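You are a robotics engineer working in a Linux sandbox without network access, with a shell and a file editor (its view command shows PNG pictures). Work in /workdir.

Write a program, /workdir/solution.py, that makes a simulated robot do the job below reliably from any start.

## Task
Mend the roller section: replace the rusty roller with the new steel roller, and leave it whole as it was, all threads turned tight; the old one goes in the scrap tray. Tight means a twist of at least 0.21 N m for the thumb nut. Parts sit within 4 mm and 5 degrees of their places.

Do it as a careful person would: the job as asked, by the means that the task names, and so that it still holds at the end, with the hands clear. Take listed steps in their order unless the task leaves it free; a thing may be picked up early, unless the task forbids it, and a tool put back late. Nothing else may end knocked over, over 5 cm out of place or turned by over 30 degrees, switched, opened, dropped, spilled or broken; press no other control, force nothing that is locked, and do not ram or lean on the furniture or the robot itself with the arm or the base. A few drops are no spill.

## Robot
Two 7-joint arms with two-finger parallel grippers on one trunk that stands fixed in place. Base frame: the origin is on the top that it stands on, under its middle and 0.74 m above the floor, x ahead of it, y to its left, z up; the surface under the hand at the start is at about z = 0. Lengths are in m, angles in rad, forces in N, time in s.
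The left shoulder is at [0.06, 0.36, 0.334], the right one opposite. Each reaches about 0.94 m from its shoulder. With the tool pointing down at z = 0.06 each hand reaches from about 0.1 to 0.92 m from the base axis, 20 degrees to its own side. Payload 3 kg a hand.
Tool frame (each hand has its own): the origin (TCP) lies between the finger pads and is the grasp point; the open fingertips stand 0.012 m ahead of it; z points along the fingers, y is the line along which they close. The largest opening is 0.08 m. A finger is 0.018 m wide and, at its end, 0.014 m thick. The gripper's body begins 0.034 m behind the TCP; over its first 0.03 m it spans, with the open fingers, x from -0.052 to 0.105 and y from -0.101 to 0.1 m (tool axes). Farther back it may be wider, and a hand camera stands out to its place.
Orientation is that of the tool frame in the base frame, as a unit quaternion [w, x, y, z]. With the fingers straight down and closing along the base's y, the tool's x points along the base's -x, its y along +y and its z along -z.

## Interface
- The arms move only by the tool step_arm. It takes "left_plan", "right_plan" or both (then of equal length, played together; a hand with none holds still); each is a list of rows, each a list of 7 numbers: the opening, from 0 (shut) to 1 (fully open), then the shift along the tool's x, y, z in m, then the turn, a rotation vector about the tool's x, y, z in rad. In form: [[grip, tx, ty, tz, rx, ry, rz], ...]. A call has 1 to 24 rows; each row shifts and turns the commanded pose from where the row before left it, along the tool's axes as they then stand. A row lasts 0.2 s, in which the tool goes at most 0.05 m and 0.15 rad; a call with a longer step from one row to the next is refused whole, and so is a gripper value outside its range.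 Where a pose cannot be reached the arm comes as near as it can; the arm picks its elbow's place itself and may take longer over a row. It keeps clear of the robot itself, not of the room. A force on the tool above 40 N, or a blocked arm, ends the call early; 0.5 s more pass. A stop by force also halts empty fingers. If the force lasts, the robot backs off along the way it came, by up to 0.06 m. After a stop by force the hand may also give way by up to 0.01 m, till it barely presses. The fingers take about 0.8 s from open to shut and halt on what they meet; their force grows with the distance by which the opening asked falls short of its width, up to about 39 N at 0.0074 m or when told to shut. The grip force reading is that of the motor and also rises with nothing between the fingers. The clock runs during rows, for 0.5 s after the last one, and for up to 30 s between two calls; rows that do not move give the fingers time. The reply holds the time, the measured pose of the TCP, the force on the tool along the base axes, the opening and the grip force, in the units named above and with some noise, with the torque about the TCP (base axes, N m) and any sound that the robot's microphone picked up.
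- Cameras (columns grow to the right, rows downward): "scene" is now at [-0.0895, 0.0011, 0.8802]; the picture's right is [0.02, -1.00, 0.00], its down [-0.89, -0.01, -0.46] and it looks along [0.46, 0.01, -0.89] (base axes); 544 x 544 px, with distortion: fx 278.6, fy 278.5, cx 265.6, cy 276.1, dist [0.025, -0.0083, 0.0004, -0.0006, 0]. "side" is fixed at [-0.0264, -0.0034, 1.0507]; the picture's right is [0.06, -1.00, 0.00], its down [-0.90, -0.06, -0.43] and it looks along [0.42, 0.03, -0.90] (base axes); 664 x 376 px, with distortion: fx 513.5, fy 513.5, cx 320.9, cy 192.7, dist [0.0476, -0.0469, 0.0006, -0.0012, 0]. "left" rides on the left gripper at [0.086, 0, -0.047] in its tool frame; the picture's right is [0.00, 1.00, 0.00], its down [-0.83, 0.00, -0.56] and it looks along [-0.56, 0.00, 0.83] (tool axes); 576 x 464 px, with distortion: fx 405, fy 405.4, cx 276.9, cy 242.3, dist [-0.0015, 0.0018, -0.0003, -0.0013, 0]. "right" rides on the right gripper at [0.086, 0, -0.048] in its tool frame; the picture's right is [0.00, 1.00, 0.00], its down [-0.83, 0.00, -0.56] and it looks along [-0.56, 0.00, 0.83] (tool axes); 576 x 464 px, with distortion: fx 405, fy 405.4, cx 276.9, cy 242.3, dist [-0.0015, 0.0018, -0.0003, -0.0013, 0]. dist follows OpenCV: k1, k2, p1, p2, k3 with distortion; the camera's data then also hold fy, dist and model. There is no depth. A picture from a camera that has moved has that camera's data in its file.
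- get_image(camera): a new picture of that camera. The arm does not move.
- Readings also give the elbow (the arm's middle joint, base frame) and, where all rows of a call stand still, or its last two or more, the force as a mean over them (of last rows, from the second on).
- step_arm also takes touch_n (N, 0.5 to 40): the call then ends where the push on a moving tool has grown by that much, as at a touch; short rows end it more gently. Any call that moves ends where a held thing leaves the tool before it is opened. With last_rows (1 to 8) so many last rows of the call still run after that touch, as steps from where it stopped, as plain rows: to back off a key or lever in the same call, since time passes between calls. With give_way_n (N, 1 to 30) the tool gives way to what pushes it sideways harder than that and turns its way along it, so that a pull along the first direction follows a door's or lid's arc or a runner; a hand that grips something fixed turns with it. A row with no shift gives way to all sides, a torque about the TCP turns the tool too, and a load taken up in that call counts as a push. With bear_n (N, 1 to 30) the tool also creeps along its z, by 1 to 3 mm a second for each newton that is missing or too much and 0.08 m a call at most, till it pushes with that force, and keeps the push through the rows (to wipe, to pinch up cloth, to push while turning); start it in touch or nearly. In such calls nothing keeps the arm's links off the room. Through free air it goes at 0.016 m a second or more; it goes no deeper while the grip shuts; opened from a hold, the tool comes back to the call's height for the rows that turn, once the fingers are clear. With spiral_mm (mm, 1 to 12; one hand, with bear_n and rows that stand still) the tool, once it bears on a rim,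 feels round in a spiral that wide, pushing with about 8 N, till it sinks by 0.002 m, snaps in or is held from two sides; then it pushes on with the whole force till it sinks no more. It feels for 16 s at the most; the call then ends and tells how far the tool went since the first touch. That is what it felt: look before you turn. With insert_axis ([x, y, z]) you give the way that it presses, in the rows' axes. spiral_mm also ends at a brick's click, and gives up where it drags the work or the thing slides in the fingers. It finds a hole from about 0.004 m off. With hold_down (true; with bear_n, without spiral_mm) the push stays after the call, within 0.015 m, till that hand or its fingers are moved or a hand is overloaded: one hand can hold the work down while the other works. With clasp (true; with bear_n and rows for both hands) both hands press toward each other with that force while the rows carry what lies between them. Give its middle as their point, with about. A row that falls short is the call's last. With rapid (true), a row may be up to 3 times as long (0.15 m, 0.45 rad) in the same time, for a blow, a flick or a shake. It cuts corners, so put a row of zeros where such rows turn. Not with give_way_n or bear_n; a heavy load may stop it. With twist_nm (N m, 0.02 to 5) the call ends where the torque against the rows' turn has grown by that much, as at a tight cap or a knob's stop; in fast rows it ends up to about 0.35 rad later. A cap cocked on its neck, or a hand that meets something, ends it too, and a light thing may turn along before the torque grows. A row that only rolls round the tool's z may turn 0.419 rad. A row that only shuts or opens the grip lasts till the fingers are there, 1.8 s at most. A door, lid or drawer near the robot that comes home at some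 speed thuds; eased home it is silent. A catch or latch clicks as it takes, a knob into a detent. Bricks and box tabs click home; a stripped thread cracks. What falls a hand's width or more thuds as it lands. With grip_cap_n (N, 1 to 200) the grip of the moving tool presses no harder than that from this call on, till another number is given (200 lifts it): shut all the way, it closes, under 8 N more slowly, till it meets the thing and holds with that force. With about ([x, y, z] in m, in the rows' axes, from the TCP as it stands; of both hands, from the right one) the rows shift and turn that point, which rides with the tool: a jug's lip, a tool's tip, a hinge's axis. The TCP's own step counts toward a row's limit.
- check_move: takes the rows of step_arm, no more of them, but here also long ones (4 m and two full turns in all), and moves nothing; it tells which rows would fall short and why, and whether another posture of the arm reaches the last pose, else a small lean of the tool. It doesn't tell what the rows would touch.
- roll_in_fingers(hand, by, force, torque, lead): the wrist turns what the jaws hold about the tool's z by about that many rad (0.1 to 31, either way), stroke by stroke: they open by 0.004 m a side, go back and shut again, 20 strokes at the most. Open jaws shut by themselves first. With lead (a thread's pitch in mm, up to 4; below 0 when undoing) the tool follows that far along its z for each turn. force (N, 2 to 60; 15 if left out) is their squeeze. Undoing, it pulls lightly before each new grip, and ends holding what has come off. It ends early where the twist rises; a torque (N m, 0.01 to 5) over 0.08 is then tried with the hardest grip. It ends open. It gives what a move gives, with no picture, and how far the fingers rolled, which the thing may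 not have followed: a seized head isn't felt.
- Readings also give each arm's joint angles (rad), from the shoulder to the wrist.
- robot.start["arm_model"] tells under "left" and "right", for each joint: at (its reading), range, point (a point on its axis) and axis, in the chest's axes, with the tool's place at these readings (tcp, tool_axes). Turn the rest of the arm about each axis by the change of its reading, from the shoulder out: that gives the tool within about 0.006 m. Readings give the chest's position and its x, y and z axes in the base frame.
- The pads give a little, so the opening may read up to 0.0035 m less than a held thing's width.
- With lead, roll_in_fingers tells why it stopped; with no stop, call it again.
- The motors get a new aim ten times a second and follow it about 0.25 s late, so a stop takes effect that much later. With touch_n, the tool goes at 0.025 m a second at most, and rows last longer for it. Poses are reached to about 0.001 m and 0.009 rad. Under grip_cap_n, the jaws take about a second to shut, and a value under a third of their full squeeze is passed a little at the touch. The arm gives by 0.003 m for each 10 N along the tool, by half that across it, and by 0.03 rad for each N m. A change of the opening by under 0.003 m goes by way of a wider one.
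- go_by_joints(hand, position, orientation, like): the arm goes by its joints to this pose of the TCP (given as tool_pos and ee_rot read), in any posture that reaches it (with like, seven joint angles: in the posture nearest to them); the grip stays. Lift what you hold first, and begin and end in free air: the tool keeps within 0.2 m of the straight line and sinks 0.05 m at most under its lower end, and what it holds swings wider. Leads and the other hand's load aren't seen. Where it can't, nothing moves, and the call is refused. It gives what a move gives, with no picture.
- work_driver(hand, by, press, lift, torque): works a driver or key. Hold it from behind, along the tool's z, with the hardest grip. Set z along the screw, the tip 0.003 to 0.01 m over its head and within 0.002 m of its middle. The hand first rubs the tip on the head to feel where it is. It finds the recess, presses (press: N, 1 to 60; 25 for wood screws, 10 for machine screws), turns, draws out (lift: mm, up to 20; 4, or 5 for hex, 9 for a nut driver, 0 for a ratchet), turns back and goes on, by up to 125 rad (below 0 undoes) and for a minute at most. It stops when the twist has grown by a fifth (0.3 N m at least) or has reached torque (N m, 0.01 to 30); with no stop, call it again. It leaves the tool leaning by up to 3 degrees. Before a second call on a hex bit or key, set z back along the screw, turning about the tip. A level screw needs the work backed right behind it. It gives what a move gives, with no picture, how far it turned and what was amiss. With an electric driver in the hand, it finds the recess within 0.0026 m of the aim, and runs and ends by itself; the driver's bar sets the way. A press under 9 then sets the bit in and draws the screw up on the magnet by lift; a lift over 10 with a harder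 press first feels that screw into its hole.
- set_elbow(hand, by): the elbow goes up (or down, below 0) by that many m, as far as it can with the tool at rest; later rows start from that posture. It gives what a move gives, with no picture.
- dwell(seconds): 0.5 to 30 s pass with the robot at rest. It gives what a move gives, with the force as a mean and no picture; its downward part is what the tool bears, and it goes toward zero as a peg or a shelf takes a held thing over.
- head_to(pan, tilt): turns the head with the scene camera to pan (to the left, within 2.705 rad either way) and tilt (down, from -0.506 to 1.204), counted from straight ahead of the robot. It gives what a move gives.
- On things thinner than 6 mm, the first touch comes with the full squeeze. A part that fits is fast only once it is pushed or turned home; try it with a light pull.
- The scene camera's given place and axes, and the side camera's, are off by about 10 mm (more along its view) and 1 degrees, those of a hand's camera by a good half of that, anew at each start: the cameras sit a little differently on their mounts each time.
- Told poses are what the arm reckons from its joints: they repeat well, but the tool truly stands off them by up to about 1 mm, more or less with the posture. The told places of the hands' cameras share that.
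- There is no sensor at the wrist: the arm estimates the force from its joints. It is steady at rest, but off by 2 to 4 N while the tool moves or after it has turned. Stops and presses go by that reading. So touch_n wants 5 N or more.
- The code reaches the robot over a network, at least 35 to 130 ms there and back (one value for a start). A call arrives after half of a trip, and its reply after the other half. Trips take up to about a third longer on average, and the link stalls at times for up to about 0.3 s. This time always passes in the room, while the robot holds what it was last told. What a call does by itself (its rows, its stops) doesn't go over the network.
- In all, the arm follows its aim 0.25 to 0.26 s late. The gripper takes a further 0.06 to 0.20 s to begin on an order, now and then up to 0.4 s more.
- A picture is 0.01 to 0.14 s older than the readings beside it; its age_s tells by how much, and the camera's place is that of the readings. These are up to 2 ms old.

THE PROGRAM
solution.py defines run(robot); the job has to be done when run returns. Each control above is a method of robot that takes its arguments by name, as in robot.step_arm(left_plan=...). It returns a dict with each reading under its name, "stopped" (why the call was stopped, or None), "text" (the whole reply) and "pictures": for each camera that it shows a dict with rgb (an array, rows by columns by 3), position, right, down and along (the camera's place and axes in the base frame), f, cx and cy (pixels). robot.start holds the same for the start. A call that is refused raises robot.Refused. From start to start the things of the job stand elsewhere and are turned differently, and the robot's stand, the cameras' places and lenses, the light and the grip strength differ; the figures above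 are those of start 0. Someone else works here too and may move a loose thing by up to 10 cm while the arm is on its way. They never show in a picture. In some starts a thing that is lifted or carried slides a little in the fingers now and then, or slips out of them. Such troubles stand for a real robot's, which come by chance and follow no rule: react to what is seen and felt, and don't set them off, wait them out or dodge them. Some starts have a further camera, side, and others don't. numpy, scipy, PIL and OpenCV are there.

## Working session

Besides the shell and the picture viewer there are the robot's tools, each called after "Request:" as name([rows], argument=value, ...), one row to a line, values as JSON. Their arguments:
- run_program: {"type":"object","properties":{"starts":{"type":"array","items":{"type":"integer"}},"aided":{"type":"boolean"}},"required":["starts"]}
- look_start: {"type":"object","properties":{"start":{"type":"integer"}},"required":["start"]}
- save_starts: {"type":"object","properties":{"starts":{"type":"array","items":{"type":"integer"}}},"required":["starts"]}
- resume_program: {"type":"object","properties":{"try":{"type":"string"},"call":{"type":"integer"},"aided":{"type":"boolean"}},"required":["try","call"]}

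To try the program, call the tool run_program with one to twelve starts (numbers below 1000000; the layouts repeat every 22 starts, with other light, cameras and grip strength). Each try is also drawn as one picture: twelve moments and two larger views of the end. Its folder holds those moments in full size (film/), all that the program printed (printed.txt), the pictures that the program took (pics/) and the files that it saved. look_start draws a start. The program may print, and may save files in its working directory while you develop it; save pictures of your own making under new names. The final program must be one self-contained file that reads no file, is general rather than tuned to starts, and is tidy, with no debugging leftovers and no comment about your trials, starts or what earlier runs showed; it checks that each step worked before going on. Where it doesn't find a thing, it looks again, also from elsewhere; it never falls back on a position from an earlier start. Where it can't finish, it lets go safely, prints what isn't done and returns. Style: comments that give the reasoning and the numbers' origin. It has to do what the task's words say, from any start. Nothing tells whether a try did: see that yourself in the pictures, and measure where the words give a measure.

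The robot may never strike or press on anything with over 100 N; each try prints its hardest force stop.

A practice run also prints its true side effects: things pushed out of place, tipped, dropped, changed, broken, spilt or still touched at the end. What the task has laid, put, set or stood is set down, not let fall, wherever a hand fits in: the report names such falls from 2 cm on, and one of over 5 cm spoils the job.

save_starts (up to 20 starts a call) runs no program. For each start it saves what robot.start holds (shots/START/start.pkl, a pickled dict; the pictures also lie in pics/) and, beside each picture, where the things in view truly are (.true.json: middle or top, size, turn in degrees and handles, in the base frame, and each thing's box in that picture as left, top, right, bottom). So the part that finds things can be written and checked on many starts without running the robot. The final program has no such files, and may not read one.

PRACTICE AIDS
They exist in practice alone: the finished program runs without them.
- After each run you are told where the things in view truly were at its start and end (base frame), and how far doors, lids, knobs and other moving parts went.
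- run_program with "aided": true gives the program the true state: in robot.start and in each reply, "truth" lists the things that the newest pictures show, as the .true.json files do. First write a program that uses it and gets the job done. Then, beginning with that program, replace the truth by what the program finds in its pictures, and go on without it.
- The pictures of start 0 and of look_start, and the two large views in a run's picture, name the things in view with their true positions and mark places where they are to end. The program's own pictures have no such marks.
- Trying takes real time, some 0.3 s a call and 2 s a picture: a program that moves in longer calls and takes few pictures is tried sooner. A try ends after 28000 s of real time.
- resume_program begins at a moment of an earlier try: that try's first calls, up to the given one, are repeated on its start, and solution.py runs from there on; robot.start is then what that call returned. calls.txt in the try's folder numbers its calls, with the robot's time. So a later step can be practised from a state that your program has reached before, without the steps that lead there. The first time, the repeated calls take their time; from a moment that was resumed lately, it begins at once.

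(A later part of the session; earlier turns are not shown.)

```bash
cd /workdir && cat src/a_geom.py src/b_model.py src/e_things.py
```

```text
import contextlib
import copy
import itertools

import cv2
import numpy as np
from scipy.spatial import ConvexHull, cKDTree
from scipy.spatial.transform import Rotation

UP = np.array([0.0, 0.0, 1.0])
FLAT = np.array([1.0, 1.0, 0.0])
ALL_ROUND = np.array([0, 1, -1, 2, -2, 3, -3, 4]) * np.pi / 4


def first_of(pair):
    return pair[0]


def turn(vector):
    return Rotation.from_rotvec(vector).as_matrix()


def about_z(angle):
    return turn(UP * angle)


def wrap(angle, period=2 * np.pi):
    return (angle + period / 2) % period - period / 2


def heading(yaw):
    return np.array([np.cos(yaw), np.sin(yaw), 0.0])


def rotation(pose):
    """A pose is [x, y, z, roll, pitch, yaw]; a long thing lies along its own x."""
    return Rotation.from_euler('xyz', pose[3:]).as_matrix()


def pose_of(place, axes):
    return np.r_[place, Rotation.from_matrix(axes).as_euler('xyz')]


def point(pose, local):
    return pose[:3] + np.asarray(local, float) @ rotation(pose).T


def compose(outer, inner):
    return pose_of(point(outer, inner[:3]), rotation(outer) @ rotation(inner))


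def inverse(pose):
    return pose_of(-pose[:3] @ rotation(pose), rotation(pose).T)


def level(place, yaw):
    return np.r_[place, 0.0, 0.0, yaw]


def moved(pose, shift):
    return np.r_[pose[:3] + shift, pose[3:]]


def at_height(pose, z):
    return moved(pose, (z - pose[2]) * UP)


def overturned(pose):
    return np.cos(pose[3]) < 0


def apart(a, b):
    return np.hypot(a[..., 0] - b[..., 0], a[..., 1] - b[..., 1])


# The parts' sizes in m, from fitting these outlines to close pictures of them.
KEEPER = np.array([0.300, 0.0219, 0.014])
PIN_U, PIN_HOLE, STUD_HOLE = 0.136, 0.00345, 0.0047
NUT_RADIUS, NUT_HEIGHT, WHEEL, COLLAR, BORE = 0.0147, 0.015, 0.010, 0.008, 0.00435
ROLLER_RADIUS, BODY, CAP_RADIUS, CAP_END, STUB_RADIUS, STUB_END = 0.020, 0.099, 0.019, 0.101, 0.005, 0.118
TRAY = np.array([0.290, 0.120, 0.040])
RAIL = np.array([0.300, 0.022, 0.050])
RAIL_V, AXLE_Z, KEEPER_Z, FRAME_TOP, NUT_Z, STUD_TOP = 0.114, 0.045, 0.057, 0.065, 0.072, 0.078
PITCH, THREAD = 0.00125, 6.1 * 2 * np.pi  # a nut's travel for each turn, and its turn from loose to tight
SLOTS = (-0.1125, -0.0375, 0.0375, 0.1125)
STUDS = np.array([[0, -RAIL_V, 0], [0, RAIL_V, 0]])
BENCH = np.array([0.35, 0.0, 0.0])  # the middle of the bench that both arms reach


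class Part:
    """A convex piece of a thing. Its outline is looked for in the named colour channels, from afar in the first.

    sign is +1 where the inside is higher in them, -1 where lower, 0 if either.
    A part with no channel only hides others; one that is not solid hides nothing.
    """

    def __init__(self, corners, channels='', sign=0, solid=True):
        self.corners, self.channels, self.sign = corners, channels.split(), sign
        self.planes = np.unique(ConvexHull(corners).equations.round(7), axis=0) if solid else None

    def rim(self, view, pose):
        """Points along its outline, clockwise in the picture."""
        corners = point(pose, self.corners)
        pixels, ahead = view.project(corners)
        if ahead.sum() < 3:
            return corners[:0]
        hull = cv2.convexHull(pixels[ahead].astype(np.float32), clockwise=False, returnPoints=False)[:, 0]
        return corners[ahead][np.r_[hull, hull[0]]]


class Sleeve(Part):
    """One border of the half of a roller's body that faces the camera.

    Borders 0 and 2 are the long edges; 1 and 3 are the arcs where the body meets the dark end caps.
    """

    def __init__(self, middle, axis, border, channels):
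        body = rings(middle, axis, [(-BODY, ROLLER_RADIUS), (BODY, ROLLER_RADIUS)])
        super().__init__(body, channels, border % 2, solid=border == 0)
        self.middle, self.axis, self.border = middle, axis, border

    def rim(self, view, pose):
        _, y, z = np.roll(point(inverse(pose), view.eye) - self.middle, -self.axis)
        spread = np.arccos(min(ROLLER_RADIUS / np.hypot(y, z), 1))
        sense, run = (1 if self.border < 2 else -1), np.linspace(-1, 1, 17)
        along, across, radius = (BODY + 0.001, 0.9 * run, CAP_RADIUS) if self.border % 2 else (BODY * run, -1, ROLLER_RADIUS)
        angle = np.arctan2(z, y) + sense * spread * across + 0 * run
        local = np.c_[sense * along + 0 * run, radius * np.cos(angle), radius * np.sin(angle)]
        places = point(pose, np.roll(local, self.axis, axis=1) + self.middle)
        return places[view.project(places)[1]]


def box(middle, size):
    # Corners every 15 mm or so, for a long box may reach behind a hand camera.
    along = np.linspace(-0.5, 0.5, 2 + int(size[0] / 0.015))
    return np.array(list(itertools.product(along, (-0.5, 0.5), (-0.5, 0.5)))) * size + middle


def rings(middle, axis, profile):
    """Corners of a round piece; profile lists (place along the axis, radius)."""
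    angle = np.linspace(0, 2 * np.pi, 40, endpoint=False)
    ring = np.c_[np.zeros(40), np.cos(angle), np.sin(angle)]
    return np.roll(np.vstack([ring * r + [s, 0, 0] for s, r in profile]), axis, axis=1) + middle


def disc(middle, at, radius, channels, sign):
    return Part(rings(middle, 2, [(at, radius)]), channels, sign, solid=False)


def keeper_parts(middle=np.zeros(3)):
    holes = ((-PIN_U, PIN_HOLE), (0, STUD_HOLE), (PIN_U, PIN_HOLE))
    return [Part(box(middle, KEEPER), 'yellow', 1)] + [
        disc(middle + [u, 0, 0], face * KEEPER[2] / 2, radius, 'yellow', -1)
        for u, radius in holes for face in (-1, 1)]


def nut_parts(middle=np.zeros(3)):
    """The knurled wheel, the collar under it, and both mouths of the bore."""
    r, top = NUT_RADIUS, NUT_HEIGHT / 2
    low = top - WHEEL
    wheel = Part(rings(middle, 2, [(low, r - 0.0005), (low + 0.0007, r), (top - 0.0009, r), (top, r - 0.0005)]), 'yellow')
    # The bore begins 0.8 mm in, under a countersink, and must not be hidden by the face round it.
    mouth = top - 0.0008
    wheel.planes = Part(rings(middle, 2, [(low, r), (mouth, r)])).planes
    collar = Part(rings(middle, 2, [(-mouth, COLLAR), (low, COLLAR)]))
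    return [wheel, collar] + [disc(middle, face * mouth, BORE, 'light', -1) for face in (1, -1)]


def roller_parts(middle=np.zeros(3), axis=0, channels='light red'):
    stub = np.array([(CAP_END, STUB_RADIUS), (STUB_END - 0.001, STUB_RADIUS), (STUB_END, STUB_RADIUS - 0.001)])
    return ([Sleeve(middle, axis, border, channels) for border in range(4)]
            + [Part(rings(middle, axis, stub * [end, 1]), 'light red') for end in (1, -1)])


def tray_parts():
    corner = rings(np.zeros(3), 2, [(-TRAY[2] / 2, 0.014), (TRAY[2] / 2, 0.014)])
    return [Part(corner + np.sign(corner) * (TRAY / 2 - 0.014) * FLAT, 'red', 1)]


def bare_frame_parts(slots):
    """The frame with its keepers off, and with rollers in these slots."""
    parts = [part for u in slots for part in roller_parts(np.array([u, 0, AXLE_Z]), 1)]
    for stud in STUDS:
        # A stud's foot mirrors the dark rail, and a rail's inner edges lie in shadow: both are left out.
        shaft = Part(rings(stud, 2, [(0.064, 0.004), (STUD_TOP - 0.001, 0.004), (STUD_TOP, 0.003)]), 'light yellow')
        shadow = Part(box(stud * (1 - RAIL[1] / 2 / RAIL_V) + RAIL[2] / 2 * UP, [RAIL[0], 0.003, RAIL[2] + 0.003]))
        parts += [shaft, disc(stud, STUD_TOP, 0.003, 'light', 0), Part(box(stud + RAIL[2] / 2 * UP, RAIL), 'light red'), shadow]
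    return parts


def whole_frame_parts():
    """The frame as it is found. Its yellow and brass parts have the sharpest outlines."""
    parts = [Part(rings([u, 0, AXLE_Z], 1, [(-0.1025, 0.0205), (0.1025, 0.0205)])) for u in SLOTS]
    for stud in STUDS:
        parts += keeper_parts(stud + KEEPER_Z * UP) + nut_parts(stud + NUT_Z * UP)
        parts.append(disc(stud, STUD_TOP, 0.003, 'light', 1))
    return parts

class Thing:
    """Something on the bench, and where it was last seen."""

    def __init__(self, name, parts, size, seat=None, holds=(), above=0.0, peek=(0, 0)):
        self.name, self.parts, self.size = name, parts, np.array(size)
        self.seat = seat  # its pose in the frame's axes, once the section is whole
        self.above = above  # the hand's height over its middle
        self.holds = [self.hold(along) for along in holds]  # best first
        self.peek = peek  # how far back and inward of its goal the camera sees past it, when it is held
        self.pose = None
        self.round = size[0] == size[1]

    def hold(self, along):
        return level([along, 0, self.above], 0)

    def gap_to(self, places):
        """How far these places lie outside its plan."""
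        local = abs((places - self.pose[:3]) @ about_z(self.pose[5]))
        return np.linalg.norm(np.maximum(local - self.size / 2, 0) * FLAT, axis=-1)

    def top(self):
        return self.pose[2] + self.size[2] / 2

    def spine(self, share=1.0):
        """Points along its length, in its own axes."""
        return np.linspace(-0.5, 0.5, 9)[:, None] * self.size * [share, 0, 0]

    def seats(self):
        """Its poses in the frame that look alike."""
        return [compose(self.seat, level(np.zeros(3), angle)) for angle in (ALL_ROUND if self.round else (0, np.pi))]

    def slack(self, shift, tilt, yaw):
        """For fit: a nut's yaw and a roller's roll do not show."""
        return np.r_[np.ones(3) * shift, 0 if self.size[1] == self.size[2] else tilt, tilt, 0 if self.round else yaw]


# Holds for a nut that lies by a rail: the hand leans away, so that its camera passes over the keeper.
# At 0.6 rad its body is still 15 mm and its fingertips 1.5 mm over the bench.
LEANING = [compose(np.r_[0, 0, 0, 0, lean, 0], level(0.011 * UP, 0)) for lean in (0.6, 0.45, 0.33)]


def make_nut(stud):
    # 5 mm past the middle the camera sees the bore. The fingertips, 12 mm under the hand's point,
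    # cover the wheel and stay 4 mm over the keeper and the rollers.
    return Thing('thumb nut', nut_parts(), [2 * NUT_RADIUS, 2 * NUT_RADIUS, NUT_HEIGHT],
                 level(stud + NUT_Z * UP, 0), [0.005], 0.009)


def make_keeper(stud):
    # 7 mm past the middle the camera sees the stud's hole, and the fingers still fit between two rollers.
    return Thing('keeper', keeper_parts(), KEEPER, level(stud + KEEPER_Z * UP, 0), [0.007], 0.008, (0, 0.04))


def make_roller(name, channels):
    # 35 mm or more short of the middle, the camera sees the near end. Held over 60 mm short, a roller droops.
    return Thing(name, roller_parts(channels=channels), [2 * STUB_END, 2 * ROLLER_RADIUS, 2 * ROLLER_RADIUS],
                 None, [-0.035, -0.05], 0.005, (0.045, 0))
```

```bash
cd /workdir && cat src/d_arm.py dbg.py lg.sh
```

```text
class Trouble(Exception):
    """A step did not work. Looking again and repeating it may cure that."""


class OutOfReach(Trouble):
    """The arm cannot get there, and has not moved."""


# A hand's pose has its z up and its x the way the camera looks: the tool frame turned over.
OVER = np.diag([-1.0, 1.0, -1.0])
FULL_OPENING = 0.08
# Joint readings, alike for both arms. Folded, the hand swings round high over the bench.
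# Stowed, the arm leans away backwards, out of the head camera's view and the other arm's way.
FOLDED = np.array([-1.2, -0.35, 0.0, 2.15, 0.0, 1.34, -0.785])
STOWED = np.array([-2.75, 0.35, 0.0, 1.55, 0.0, 1.24, -0.785])
# Facing, the hands point at each other from 0.2 m apart, 0.42 m over the bench.
FACING = np.array([0.22, -0.32, -0.06, 2.58, 1.67, 1.43, 0.08])
TALL = 0.28  # the leaflet, the tallest thing on the bench, stands 0.27 m high
HIGH = 0.40
TIGHT = 0.32  # N m: half as much again as is asked for, since the arm only estimates its twist
# Distances from the shoulder between which an upright hand can work. Nearer than EASY the upper arm stands
# straight up, two of its axes fall in line, and the hand may wander as it turns.
NEAREST, EASY, FARTHEST = 0.33, 0.45, 0.78


class Arm:
    def __init__(self, robot, side):
        self.robot, self.side = robot, side
        self.sign = 1 if side == 'left' else -1
        self.model = robot.start['arm_model'][side]
        self.chest = np.array(robot.start['chest position'])
        self.shoulder = self.chest + self.model['point'][1]
        self.read(robot.start)
        self.opening = min(self.gap, FULL_OPENING)
        self.mount = np.zeros(6)
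        self.in_camera = compose(inverse(View(robot.start['pictures'][side], self.mount).told), self.pose)

    def read(self, reply):
        w, x, y, z = reply[self.side + '_ee_rot']
        self.pose = pose_of(reply[self.side + '_tool_pos'], Rotation.from_quat([x, y, z, w]).as_matrix() @ OVER)
        self.gap = reply[self.side + '_finger_gap']
        self.joints = np.array(reply[self.side + '_joint angles'])
        # The last joint tells which whole turn the yaw is in.
        rough = self.bearing(self.pose) + self.sign * self.joints[6]
        self.pose[5] = rough + wrap(self.pose[5] - rough)

    def bearing(self, place):
        return np.arctan2(place[1] - self.shoulder[1], place[0] - self.shoulder[0])

    def easy_yaw(self, place):
        """The yaw at which the wrist is in the middle of its range of 2.86 rad either way."""
        return self.bearing(place) + self.sign * np.mean(self.model['range'][6])

    def wound(self, pose):
        easy = self.easy_yaw(pose)
        return np.r_[pose[:5], easy + wrap(pose[5] - easy)]

    def facing(self, pose, askew=0.0):
        """Of the two yaws along a long thing, or askew to it, the one that has the camera on the shoulder's side."""
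        bearing = self.bearing(pose)
        return bearing + wrap(pose[5] + askew - bearing, np.pi)

    def strain(self, place):
        """How far the place lies out of easy reach."""
        span = apart(place, self.shoulder)
        return abs(span - np.clip(span, NEAREST, FARTHEST)) + 0.2 * np.maximum(EASY - span, 0)

    def drawn_in(self, pose):
        """The nearest pose that is in reach even from high up, where the reach is 3 cm shorter."""
        return moved(pose, -max(apart(pose, self.shoulder) - FARTHEST + 0.03, 0) * heading(self.bearing(pose)))

    def rows(self, way, step, rate):
        rows, last = [], self.pose
        for start, goal in zip([self.pose] + way, way):
            change = goal - start
            count = int(max(np.linalg.norm(change[:3]) / step, np.linalg.norm(change[3:]) / rate)) + 1
            for k in range(1, count + 1):
                pose = start + change * k / count
                tool = rotation(last) @ OVER
                twist = Rotation.from_matrix(tool.T @ rotation(pose) @ OVER).as_rotvec()
                rows.append([self.opening / FULL_OPENING, *((pose[:3] - last[:3]) @ tool), *twist])
                last = pose
        return rows

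    def play(self, rows, **stops):
        """Returns why the arm stopped early, or None."""
        for k in range(0, len(rows), 24):
            reply = self.robot.step_arm(**{self.side + '_plan': np.array(rows[k:k + 24], float).tolist()}, **stops)
            self.read(reply)
            if reply['stopped']:
                return reply['stopped']

    def reaches(self, way):
        rows = self.rows([self.wound(pose) for pose in way], 1.0, 2.0)
        try:
            reply = self.robot.check_move(**{self.side + '_plan': np.array(rows, float).tolist()})
        except self.robot.Refused:
            return False
        return 'fall short' not in reply['text']

    def go(self, *way, step=0.04, rate=0.14):
        way = [self.wound(pose) for pose in way]
        stopped = self.play(self.rows(way, step, rate))
        if stopped:
            raise Trouble(f'the {self.side} arm {stopped}')
        if np.linalg.norm(self.pose[:3] - way[-1][:3]) > 0.01:
            raise Trouble(f'the {self.side} arm fell short')

    def shift(self, by):
        """Moves straight, whichever way the hand points."""
        if stopped := self.play(self.rows([moved(self.pose, by)], 0.01, 0.1)):
            raise Trouble(f'the {self.side} arm {stopped}')

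    def settle(self, pose):
        """Friction in the joints leaves the hand up to 1 mm and 0.009 rad off: take that out."""
        self.go(pose, step=0.02)
        for _ in range(5):
            miss = self.wound(pose) - self.pose
            if abs(miss[:3]).max() < 0.0003 and abs(miss[5]) < 0.0025:
                break
            self.go(pose)

    def feel(self, pose, force, step=0.004):
        """Moves slowly toward the pose. True if the hand met something on the way.

        The force is only estimated from the joints, so a stop counts once it repeats at the same place.
        """
        last = np.full(3, np.inf)
        while stopped := self.play(self.rows([self.wound(pose)], step, 0.1), touch_n=force):
            if 'left the tool' in stopped:
                raise Trouble('the part slipped out of the fingers')
            if np.linalg.norm(self.pose[:3] - last) < 0.0015:
                return True
            last = self.pose[:3]
        return False

    def jaws(self, opening):
        self.opening = opening
        self.play([[opening / FULL_OPENING, 0, 0, 0, 0, 0, 0]] * 2)

    def spin(self, opening, yaw, rise=0.0):
        """Sets the jaws, then turns the hand about its own axis."""
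        self.opening, by = opening, yaw - self.pose[5]
        count, grip = int(abs(by) / 0.41) + 1, opening / FULL_OPENING
        if stopped := self.play([[grip, 0, 0, 0, 0, 0, 0]] + [[grip, 0, 0, -rise / count, 0, 0, -by / count]] * count):
            raise Trouble(f'the {self.side} arm {stopped}')

    def tighten(self, by):
        """Rolls the nut between the fingers on by that angle at most. Returns the angle, and whether it got tight."""
        reply = self.robot.roll_in_fingers(hand=self.side, by=by, force=30, torque=TIGHT, lead=1000 * PITCH)
        self.read(reply)
        self.opening = self.gap
        stopped = reply['stopped'] or ''
        if 'force on the tool' in stopped or 'nothing' in stopped:
            raise Trouble(f'the nut does not turn: {stopped}')
        return reply['fingers rolled'], 'torque asked' in stopped

    def swing(self, joints):
        """Goes to these joint readings, in steps short enough for go_by_joints to accept."""
        start = self.joints
        count = int(abs(joints[0] - start[0]) / 1.25) + 1
        for k in range(1, count + 1):
            posture = start + (joints - start) * k / count
            axes, shift = np.eye(3), np.zeros(3)
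            for pivot, axis, angle in zip(self.model['point'], self.model['axis'], posture - self.model['at']):
                joint = turn(np.array(axis) / np.linalg.norm(axis) * angle)
                shift, axes = shift + axes @ (pivot - joint @ pivot), axes @ joint
            x, y, z, w = Rotation.from_matrix(axes @ np.transpose(self.model['tool_axes'])).as_quat()
            place = axes @ self.model['tcp'] + shift + self.chest
            self.read(self.robot.go_by_joints(hand=self.side, position=place.tolist(),
                                              orientation=[w, x, y, z], like=posture.tolist()))

    def rise(self):
        bearing = self.bearing(self.pose)
        high = level(self.shoulder * FLAT + EASY * heading(bearing) + HIGH * UP, bearing)
        self.play(self.rows([self.drawn_in(at_height(self.pose, max(self.pose[2], TALL + 0.02))), high], 0.045, 0.14))

    def face(self, place):
        self.swing(np.r_[np.clip(-self.sign * self.bearing(place), -1.2, 1.2), FOLDED[1:]])

    def stow(self):
        self.swing(FOLDED)
        self.swing(STOWED)

    def look(self):
        """A picture from this hand. Its camera's axes also tell the hand's pose, to one more digit."""
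        view = View(self.robot.get_image(camera=self.side)['pictures'][self.side], self.mount)
        view.hand = compose(view.told, self.in_camera)
        fingers = [Part(box([0, side * (self.gap / 2 + 0.016), 0.011], [0.026, 0.03, 0.05])) for side in (-1, 1)]
        view.hidden_by.append((fingers, view.hand))
        return view


# ================= development shim (not part of the final program) =================
import builtins, pickle, time, traceback, inspect
_LOG=open('log.txt','w',buffering=1)
np.set_printoptions(precision=4,suppress=True,linewidth=200)
_S=dict(call=0,t=0,truth=[],depth=0,shot=None,fits=[],job=None)
class _Abort(BaseException): pass
_LIMIT=dict(troubles=5,t=2400)
def print(*a,**k):
    builtins.print('[%4d %5.0f]'%(_S['call'],_S['t'])+' '*_S['depth'],*a,file=_LOG,**k)
    if str(a[0]).startswith('Trouble'): _S['n']=_S.get('n',0)+1
class _Proxy:
    def __init__(s,r): s._r=r; s.start=r.start; s.Refused=r.Refused
    def __getattr__(s,n):
        f=getattr(s._r,n)
        def g(**k):
            if _S.get('n',0)>=_LIMIT['troubles'] or _S['t']>_LIMIT['t'] or _S['t']-_S.get('t0',0)>600: raise _Abort()
            _S['call']+=1
            try: rep=f(**k)
            except s.Refused as e:
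                print('REFUSED',n,str(e)[:200]); raise
            _S['t']=rep.get('t',_S['t'])
            if n=='get_image': _S['truth']=rep.get('truth',[]); _S['shot']=(_S['call'],k['camera'])
            if n=='roll_in_fingers': print('  roll',k['by'].__round__(1),rep['fingers rolled'],rep['strokes'],(rep['stopped'] or '')[:60],'z %.4f'%rep[k['hand']+'_tool_pos'][2])
            if n=='step_arm':
                side='left' if 'left_plan' in k else 'right'; _S['rep']=(side,rep)
                if rep['stopped']: print('  stop:',rep['stopped'].split(':',1)[-1][:38],'z %.4f'%rep[side+'_tool_pos'][2],'F',rep[side+'_wrist_force'],'grip',rep[side+'_finger_gap'],rep[side+'_finger_force'])
            for l in rep.get('text','').split('\n'):
                if 'sound' in l or 'heard' in l: print('  SOUND',l[:120])
            return rep
        return g
_NAMES={'new roller':'steel roller','keeper':'yellow keeper bar','frame':'roller section frame'}
def _err(name,pose):
    T=[t for t in _S['truth'] if t['name']==_NAMES.get(name,name) and 'centre' in t]
    if not T: return ''
    t=min(T,key=lambda t:np.linalg.norm(np.array(t['centre'])-pose[:3])); c=np.array(t['centre'])*([1,1,0] if name=='frame' else 1)
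    dy=0 if name=='thumb nut' else np.degrees(wrap(pose[5]-np.radians(t['yaw']+(90 if name in('frame','keeper') else 0)),np.pi))
    return 'ERR %s %.1f tilt %s'%(((pose[:3]-c)*1000).round(1),dy,t['tilt'])
_fit=fit
def fit(views,parts,pose,slack,mount=None,mount_slack=None,reaches=REACHES):
    tr=[]; out=_fit(views,parts,pose,slack,mount,mount_slack,reaches,tr)
    per=''
    if tr and len(views)==1:
        w,m=tr[0][4],tr[0][5]; per=' '.join('%d:%d/%d'%(i,(abs(m[w==i])<1.5).sum(),(w==i).sum()) for i in np.unique(w))
    if out[2]>=_S.get('best',0): _S['per']=per; _S['best']=out[2]
    job=_S['job']; names=[i for i,t in enumerate(job.things) if t.parts is parts]
    _S['fits'].append(dict(by=inspect.stack(0)[2].function,shot=_S['shot'],thing=names,guess=np.array(pose),slack=np.array(slack),out=out,truth=_S['truth'],mount=job.arm.mount if job.arm else None,side=job.arm.side if job.arm else None,
        gap=job.arm.gap if job.arm else None,poses=[t.pose for t in job.things],held=job.things.index(job.held) if job.held else None,in_hand=job.in_hand,in_camera=job.arm.in_camera if job.arm else None,idle=getattr(job,'idle',())))
    return out
def _wrap(name,after=None,quiet=False):
    f=getattr(Job,name)
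    def g(self,*a,**k):
        lab=' '.join(getattr(x,'name',getattr(x,'side','')) for x in a).strip()
        if not quiet: print(name,lab,self.arm.side if self.arm else '-')
        if name in('survey','take_off','scrap','put_on'): _S['t0']=_S['t']
        _S['depth']+=1; _S['best']=0
        try: r=f(self,*a,**k)
        finally: _S['depth']-=1
        if after and not (name=='measure' and inspect.stack(0)[1].function in ('best_fit','<listcomp>')): print(' '+name,lab,after(self,r,*a))
        return r
    setattr(Job,name,g)
for _n in ('survey','take_off','scrap','put_on','unscrew','screw_on','draw_out','overview','recover','park','turn_over'): _wrap(_n)
_wrap('best_fit',lambda s,r,v,t,*a:'%.2f %s %s'%(r[0],r[1],_err(t.name,r[1]) if r[0] else ''),True)
_wrap('measure',lambda s,r,v,t,g:'%.2f %s d %s %s | %s'%(r[0],r[1],((r[1]-g)*1000).round(1),_err(t.name,r[1]),_S['per'][:70]),True)
_wrap('calibrate',lambda s,r,a:'share %.2f mount %s frame %s %s'%(_S['fits'][-1]['out'][2],a.mount,s.frame.pose,_err('frame',s.frame.pose)),True)
_wrap('check_hold',lambda s,r:'%s %s %.2f %s %s | %s'%(s.held.name,r,_S['best'],(s.in_hand*1000).round(1),_err(s.held.name,compose(s.arm.pose,s.in_hand)),_S['per']),True)
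_wrap('head_matches',lambda s,r,v,t:' ; '.join('%s %s'%(p[[0,1,5]].round(2),_err(t.name,p)) for p in r[:2]),True)
_wrap('grasp',lambda s,r,t,*h:'%s in %s gap %.4f F %s q %s'%(s.arm.pose,s.in_hand.round(3),s.arm.gap,_S['rep'][1][s.arm.side+'_finger_force'],s.arm.joints.round(1)),True)
_wrap('free_spots',lambda s,r,t:'%s room %.3f'%(r[0][[0,1,5]],s.room(r[0][None,:3])[0]) if r else 'none',True)
_wrap('seat',lambda s,r,t:'off %s q %s'%((compose(inverse(compose(s.frame.pose,t.seat)),t.pose)[:3]*1000).round(1),s.arm.joints.round(1)),True)
_wrap('confirm',lambda s,r,t:'off %s'%((compose(inverse(compose(s.frame.pose,t.seat)),t.pose)[:5]*1000).round(1)),True)
_go=Arm.feel
def _feel2(self,pose,force,step=0.004):
    if force==10: print('  wary leg',self.side,pose.round(2))
    return _go(self,pose,force,step)
Arm.feel=_feel2
_reaches=Arm.reaches
def _reaches2(self,way):
    r=_reaches(self,way)
    if not r: print('  unreachable',self.side,way[-1].round(3))
    return r
Arm.reaches=_reaches2
_init=Job.__init__
def _init2(self,robot): _S['job']=self; _init(self,robot)
Job.__init__=_init2
_run=run
def run(robot):
    t0=time.process_time()
    try: _run(_Proxy(robot))
    except _Abort: print('Not done: ABORT')
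    except Exception: print(traceback.format_exc()); builtins.print('CRASH')
    print('END cpu %.0f'%(time.process_time()-t0))
    pickle.dump(_S['fits'],open('fits.pkl','wb'))
    L=open('log.txt').read().split('\n')
    builtins.print('\n'.join(l[:110] for l in L if 'Trouble' in l or 'Not done' in l or 'END' in l)[-700:])
#!/bin/bash
# lg.sh run start from to [width]
awk -v a=$3 -v b=$4 '{n=substr($0,2,4)+0} n>=a&&n<=b' /workdir/runs/$1_start$2/log.txt | sed -E 's/ +/ /g; s/the force on the tool changed by as m/touch/; s/0\.([0-9]{3})[0-9]/.\1/g' | cut -c1-${5:-170}
```

Request:
run_program(starts=[154,156,157,158,162,165], aided=true)

```text
start 154: the program ran to its end; ended at 1407 s after 681 calls; force stops 0; side effects: none; picture: runs/029_start154/film.png
truly, at the start (base frame, m): roller section frame middle [0.354, 0.015, 0.039], turned -80.0 degrees; steel roller middle [0.244, -0.005, 0.045], turned -80.0 degrees; steel roller middle [0.273, 0.345, 0.028], turned -71.0 degrees; steel roller middle [0.391, 0.021, 0.045], turned -80.0 degrees; steel roller middle [0.465, 0.035, 0.045], turned -80.0 degrees; yellow keeper bar middle [0.334, 0.127, 0.057], turned -80.0 degrees; yellow keeper bar middle [0.374, -0.098, 0.057], turned -80.0 degrees; thumb nut middle [0.334, 0.127, 0.072], turned -80.0 degrees; thumb nut middle [0.374, -0.098, 0.072], turned -80.0 degrees; rusty roller middle [0.317, 0.008, 0.045], turned -80.0 degrees; scrap tray top [0.265, -0.315, 0.004], turned -90.0 degrees; tool box lid middle [0.689, 0.47, 0.167], turned to -0.0 degrees (shut 0.0, open 105.0); leaflet middle [0.695, -0.045, 0.133], turned -91.0 degrees; scrap tray middle [0.265, -0.315, 0.02], turned -90.0 degrees; tool box middle [0.69, 0.47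, 0.062], turned -92.0 degrees; safety goggles middle [0.68, -0.52, 0.037], turned -65.0 degrees
truly, at the end (base frame, m): roller section frame middle [0.354, 0.015, 0.039], turned -80.0 degrees; steel roller middle [0.243, -0.005, 0.045], turned -80.0 degrees; steel roller middle [0.317, 0.009, 0.045], turned 100.0 degrees; steel roller middle [0.391, 0.021, 0.045], turned -80.0 degrees; steel roller middle [0.464, 0.034, 0.045], turned -80.0 degrees; yellow keeper bar middle [0.334, 0.127, 0.057], turned -80.0 degrees; yellow keeper bar middle [0.373, -0.098, 0.057], turned -80.0 degrees; thumb nut middle [0.334, 0.127, 0.072], turned -121.0 degrees; thumb nut middle [0.374, -0.098, 0.072], turned -120.0 degrees; rusty roller middle [0.265, -0.314, 0.024], turned 90.0 degrees; scrap tray top [0.265, -0.315, 0.004], turned -90.0 degrees
truly, parts that move: tool box lid turns from 0 (shut) to 105 (open) degrees: -0 at the start, -0 to -0 on the way, -0 at the end
[ 131   278] Trouble: the left arm stopped in row 22 (left hand): the held thing left the tool; the commanded 
[ 571  1084] Trouble: the right arm stopped in row 13 (right hand): the held thing left the tool; the commande
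[ 592  1109] Trouble: the right arm stopped in row 19 (right hand): the held thing left the tool; the commande
[ 681  1407] END cpu 52

start 156: the program ran to its end; ended at 1327 s after 605 calls; force stops 0; side effects: none; picture: runs/029_start156/film.png
truly, at the start (base frame, m): roller section frame middle [0.224, -0.025, 0.039], turned -84.0 degrees; steel roller middle [0.112, -0.036, 0.045], turned -84.0 degrees; steel roller middle [0.343, 0.295, 0.028], turned -64.0 degrees; steel roller middle [0.261, -0.021, 0.045], turned -84.0 degrees; steel roller middle [0.336, -0.014, 0.045], turned -84.0 degrees; yellow keeper bar middle [0.212, 0.088, 0.057], turned -84.0 degrees; yellow keeper bar middle [0.235, -0.138, 0.057], turned -84.0 degrees; thumb nut middle [0.212, 0.088, 0.072], turned -84.0 degrees; thumb nut middle [0.235, -0.138, 0.072], turned -84.0 degrees; rusty roller middle [0.186, -0.029, 0.045], turned -84.0 degrees; scrap tray top [0.265, -0.365, 0.004], turned -90.0 degrees; tool box lid middle [0.689, 0.42, 0.167], turned to -0.0 degrees (shut 0.0, open 105.0); leaflet middle [0.686, -0.071, 0.133], turned -89.0 degrees; tool box middle [0.69, 0.42, 0.062], turned -92.0 degrees; scrap tray middle [0.265, -0.365, 0.02], turned -90.0 degrees; safety goggles middle [0.68, -0.57, 0.037], turned -65.0 degrees
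truly, at the end (base frame, m): roller section frame middle [0.224, -0.025, 0.039], turned -84.0 degrees; steel roller middle [0.112, -0.036, 0.045], turned -84.0 degrees; steel roller middle [0.186, -0.027, 0.045], turned 95.0 degrees; steel roller middle [0.261, -0.021, 0.045], turned -84.0 degrees; steel roller middle [0.335, -0.014, 0.045], turned -84.0 degrees; yellow keeper bar middle [0.213, 0.089, 0.057], turned -84.0 degrees; yellow keeper bar middle [0.235, -0.138, 0.057], turned 96.0 degrees; thumb nut middle [0.212, 0.088, 0.072], turned 23.0 degrees; thumb nut middle [0.235, -0.138, 0.072], turned -115.0 degrees; rusty roller middle [0.265, -0.364, 0.024], turned -90.0 degrees; scrap tray top [0.265, -0.365, 0.004], turned -90.0 degrees
truly, parts that move: tool box lid turns from 0 (shut) to 105 (open) degrees: -0 at the start, -0 to -0 on the way, -0 at the end
[ 203   432] Trouble: the part slipped out of the fingers.
[ 605  1327] END cpu 51

start 157: the program ran to its end; ended at 789 s after 452 calls; force stops 0; side effects: rs bar0 is still touched; roller bench goggles is still touched; picture: runs/029_start157/film.png
truly, at the start (base frame, m): roller section frame middle [0.285, 0.085, 0.039], turned -84.0 degrees; steel roller middle [0.173, 0.074, 0.045], turned -84.0 degrees; steel roller middle [0.357, 0.388, 0.028], turned -74.0 degrees; steel roller middle [0.322, 0.089, 0.045], turned -84.0 degrees; steel roller middle [0.397, 0.096, 0.045], turned -84.0 degrees; yellow keeper bar middle [0.273, 0.199, 0.057], turned -84.0 degrees; yellow keeper bar middle [0.296, -0.028, 0.057], turned -84.0 degrees; thumb nut middle [0.273, 0.199, 0.072], turned -84.0 degrees; thumb nut middle [0.296, -0.028, 0.072], turned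 -84.0 degrees; rusty roller middle [0.248, 0.081, 0.045], turned -84.0 degrees; scrap tray top [0.313, -0.144, 0.004], turned 0.0 degrees; leaflet middle [0.616, -0.015, 0.133], turned -81.0 degrees; tool box lid middle [0.689, 0.52, 0.167], turned to -0.0 degrees (shut 0.0, open 105.0); scrap tray middle [0.313, -0.144, 0.02], turned 0.0 degrees; roller cradle middle [0.357, 0.388, 0.01], turned -74.0 degrees; tool box middle [0.69, 0.52, 0.062], turned -92.0 degrees
truly, at the end (base frame, m): roller section frame middle [0.285, 0.085, 0.039], turned -84.0 degrees; steel roller middle [0.173, 0.074, 0.045], turned -84.0 degrees; steel roller middle [0.357, 0.388, 0.028], turned -74.0 degrees; steel roller middle [0.322, 0.089, 0.045], turned -84.0 degrees; steel roller middle [0.397, 0.097, 0.045], turned -84.0 degrees; yellow keeper bar middle [0.568, -0.431, 0.029], turned -39.0 degrees; yellow keeper bar middle [0.37, -0.355, 0.007], turned -107.0 degrees; thumb nut middle [0.446, -0.28, 0.008], turned 90.0 degrees; thumb nut middle [0.31, -0.265, 0.008], turned -120.0 degrees; rusty roller middle [0.248, 0.081, 0.045], turned -84.0 degrees; scrap tray top [0.313, -0.144, 0.004], turned 0.0 degrees; safety goggles middle [0.684, -0.472, 0.037], turned -67.0 degrees; scrap tray middle [0.313, -0.144, 0.02], turned 0.0 degrees; leaflet middle [0.616, -0.015, 0.133], turned -81.0 degrees
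truly, parts that move: tool box lid turns from 0 (shut) to 105 (open) degrees: -0 at the start, -0 to -0 on the way, -0 at the end
[ 124   264] Trouble: the right arm stopped in row 13 (right hand): the held thing left the tool; the commande
[ 136   283] Trouble: the thumb nut is no longer where it was.
[ 441   766] Trouble: something is in the way of the keeper.
[ 447   777] Trouble: something is in the way of the keeper.
[ 452   789] Trouble: something is in the way of the keeper.
[ 452   789] Not done: ABORT
[ 452   789] END cpu 50

start 158: the program ran to its end; ended at 595 s after 306 calls; force stops 0; side effects: rs bar0 is still touched; roller bench goggles is still touched; picture: runs/029_start158/film.png
truly, at the start (base frame, m): roller section frame middle [0.276, 0.13, 0.039], turned -81.0 degrees; steel roller middle [0.165, 0.113, 0.045], turned -81.0 degrees; steel roller middle [0.256, 0.428, 0.028], turned -56.0 degrees; steel roller middle [0.313, 0.136, 0.045], turned -81.0 degrees; steel roller middle [0.387, 0.147, 0.045], turned -81.0 degrees; yellow keeper bar middle [0.259, 0.243, 0.057], turned -81.0 degrees; yellow keeper bar middle [0.293, 0.017, 0.057], turned -81.0 degrees; thumb nut middle [0.259, 0.243, 0.072], turned -81.0 degrees; thumb nut middle [0.293, 0.017, 0.072], turned -81.0 degrees; rusty roller middle [0.239, 0.124, 0.045], turned -81.0 degrees; scrap tray top [0.265, -0.215, 0.004], turned -90.0 degrees; tool box lid middle [0.689, 0.57, 0.167], turned to -0.0 degrees (shut 0.0, open 105.0); leaflet middle [0.64, 0.071, 0.133], turned -75.0 degrees; tool box middle [0.69, 0.57, 0.062], turned -92.0 degrees; roller cradle middle [0.256, 0.428, 0.01], turned -56.0 degrees; safety goggles middle [0.68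, -0.42, 0.037], turned -65.0 degrees
truly, at the end (base frame, m): roller section frame middle [0.276, 0.13, 0.039], turned -81.0 degrees; steel roller middle [0.165, 0.113, 0.045], turned -81.0 degrees; steel roller middle [0.256, 0.428, 0.028], turned -56.0 degrees; steel roller middle [0.313, 0.135, 0.045], turned -81.0 degrees; steel roller middle [0.387, 0.147, 0.045], turned -81.0 degrees; yellow keeper bar middle [0.552, -0.37, 0.031], turned -35.0 degrees; yellow keeper bar middle [0.475, -0.234, 0.007], turned -14.0 degrees; thumb nut middle [0.385, 0.365, 0.008], turned 140.0 degrees; thumb nut middle [0.43, -0.116, 0.008], turned 96.0 degrees; rusty roller middle [0.239, 0.124, 0.045], turned -81.0 degrees; scrap tray top [0.265, -0.215, 0.004], turned -90.0 degrees; safety goggles middle [0.674, -0.415, 0.037], turned -65.0 degrees; scrap tray middle [0.265, -0.215, 0.02], turned -90.0 degrees; leaflet middle [0.64, 0.071, 0.133], turned -75.0 degrees
truly, parts that move: tool box lid turns from 0 (shut) to 105 (open) degrees: -0 at the start, -0 to -0 on the way, -0 at the end
[ 282   548] Trouble: something is in the way of the keeper.
[ 288   559] Trouble: something is in the way of the keeper.
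[ 294   571] Trouble: something is in the way of the keeper.
[ 301   583] Trouble: something is in the way of the keeper.
[ 306   594] Trouble: something is in the way of the keeper.
[ 306   594] Not done: ABORT
[ 306   594] END cpu 68

start 162: the program ran to its end; ended at 1273 s after 580 calls; force stops 0; side effects: none; picture: runs/029_start162/film.png
truly, at the start (base frame, m): roller section frame middle [0.298, 0.003, 0.039], turned -77.0 degrees; steel roller middle [0.188, -0.022, 0.045], turned -77.0 degrees; steel roller middle [0.402, 0.345, 0.02], turned 93.0 degrees; steel roller middle [0.334, 0.012, 0.045], turned -77.0 degrees; steel roller middle [0.408, 0.028, 0.045], turned -77.0 degrees; yellow keeper bar middle [0.272, 0.114, 0.057], turned -77.0 degrees; yellow keeper bar middle [0.323, -0.108, 0.057], turned -77.0 degrees; thumb nut middle [0.272, 0.114, 0.072], turned -77.0 degrees; thumb nut middle [0.323, -0.108, 0.072], turned -77.0 degrees; rusty roller middle [0.261, -0.005, 0.045], turned -77.0 degrees; scrap tray top [0.265, -0.365, 0.004], turned -90.0 degrees; tool box lid middle [0.689, 0.42, 0.167], turned to -0.0 degrees (shut 0.0, open 105.0); leaflet middle [0.66, -0.107, 0.133], turned -94.0 degrees; tool box middle [0.69, 0.42, 0.062], turned -92.0 degrees; roller cradle middle [0.25, 0.26, 0.01], turned -90.0 degrees; safety goggles middle [0.68, -0.57, 0.037], turned -65.0 degrees
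truly, at the end (base frame, m): roller section frame middle [0.298, 0.003, 0.039], turned -77.0 degrees; steel roller middle [0.188, -0.022, 0.045], turned -77.0 degrees; steel roller middle [0.261, -0.005, 0.045], turned -77.0 degrees; steel roller middle [0.334, 0.012, 0.045], turned -77.0 degrees; steel roller middle [0.407, 0.028, 0.045], turned -77.0 degrees; yellow keeper bar middle [0.273, 0.115, 0.057], turned -77.0 degrees; yellow keeper bar middle [0.323, -0.108, 0.057], turned -77.0 degrees; thumb nut middle [0.272, 0.114, 0.072], turned -2.0 degrees; thumb nut middle [0.323, -0.108, 0.072], turned -90.0 degrees; rusty roller middle [0.264, -0.367, 0.024], turned -90.0 degrees; scrap tray top [0.265, -0.365, 0.004], turned -90.0 degrees
truly, parts that move: tool box lid turns from 0 (shut) to 105 (open) degrees: -0 at the start, -0 to -0 on the way, -0 at the end
[ 580  1273] END cpu 51

start 165: the program ran to its end; ended at 1341 s after 597 calls; force stops 0; side effects: none; picture: runs/029_start165/film.png
truly, at the start (base frame, m): roller section frame middle [0.309, -0.143, 0.039], turned -97.0 degrees; steel roller middle [0.197, -0.131, 0.045], turned -97.0 degrees; steel roller middle [0.176, 0.14, 0.028], turned -95.0 degrees; steel roller middle [0.346, -0.148, 0.045], turned -97.0 degrees; steel roller middle [0.421, -0.156, 0.045], turned -97.0 degrees; yellow keeper bar middle [0.322, -0.03, 0.057], turned -97.0 degrees; yellow keeper bar middle [0.296, -0.257, 0.057], turned -97.0 degrees; thumb nut middle [0.322, -0.03, 0.072], turned -97.0 degrees; thumb nut middle [0.296, -0.257, 0.072], turned -97.0 degrees; rusty roller middle [0.272, -0.139, 0.045], turned -97.0 degrees; scrap tray top [0.265, -0.465, 0.004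], turned -90.0 degrees; leaflet middle [0.655, -0.273, 0.133], turned -83.0 degrees; scrap tray middle [0.265, -0.465, 0.02], turned -90.0 degrees; tool box lid middle [0.689, 0.32, 0.167], turned to -0.0 degrees (shut 0.0, open 105.0); tool box middle [0.69, 0.32, 0.062], turned -92.0 degrees
truly, at the end (base frame, m): roller section frame middle [0.309, -0.143, 0.039], turned -97.0 degrees; steel roller middle [0.197, -0.13, 0.045], turned -97.0 degrees; steel roller middle [0.272, -0.14, 0.045], turned -97.0 degrees; steel roller middle [0.346, -0.148, 0.045], turned -97.0 degrees; steel roller middle [0.421, -0.156, 0.045], turned -97.0 degrees; yellow keeper bar middle [0.322, -0.029, 0.057], turned 83.0 degrees; yellow keeper bar middle [0.296, -0.257, 0.057], turned 83.0 degrees; thumb nut middle [0.322, -0.03, 0.072], turned -82.0 degrees; thumb nut middle [0.296, -0.257, 0.072], turned -166.0 degrees; rusty roller middle [0.265, -0.454, 0.024], turned -90.0 degrees; scrap tray top [0.265, -0.465, 0.004], turned -90.0 degrees
truly, parts that move: tool box lid turns from 0 (shut) to 105 (open) degrees: -0 at the start, -0 to -0 on the way, -0 at the end
[ 287   544] Trouble: the rusty roller did not touch down.
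[ 383   710] Trouble: the keeper is no longer where it was.
[ 597  1341] END cpu 53
```

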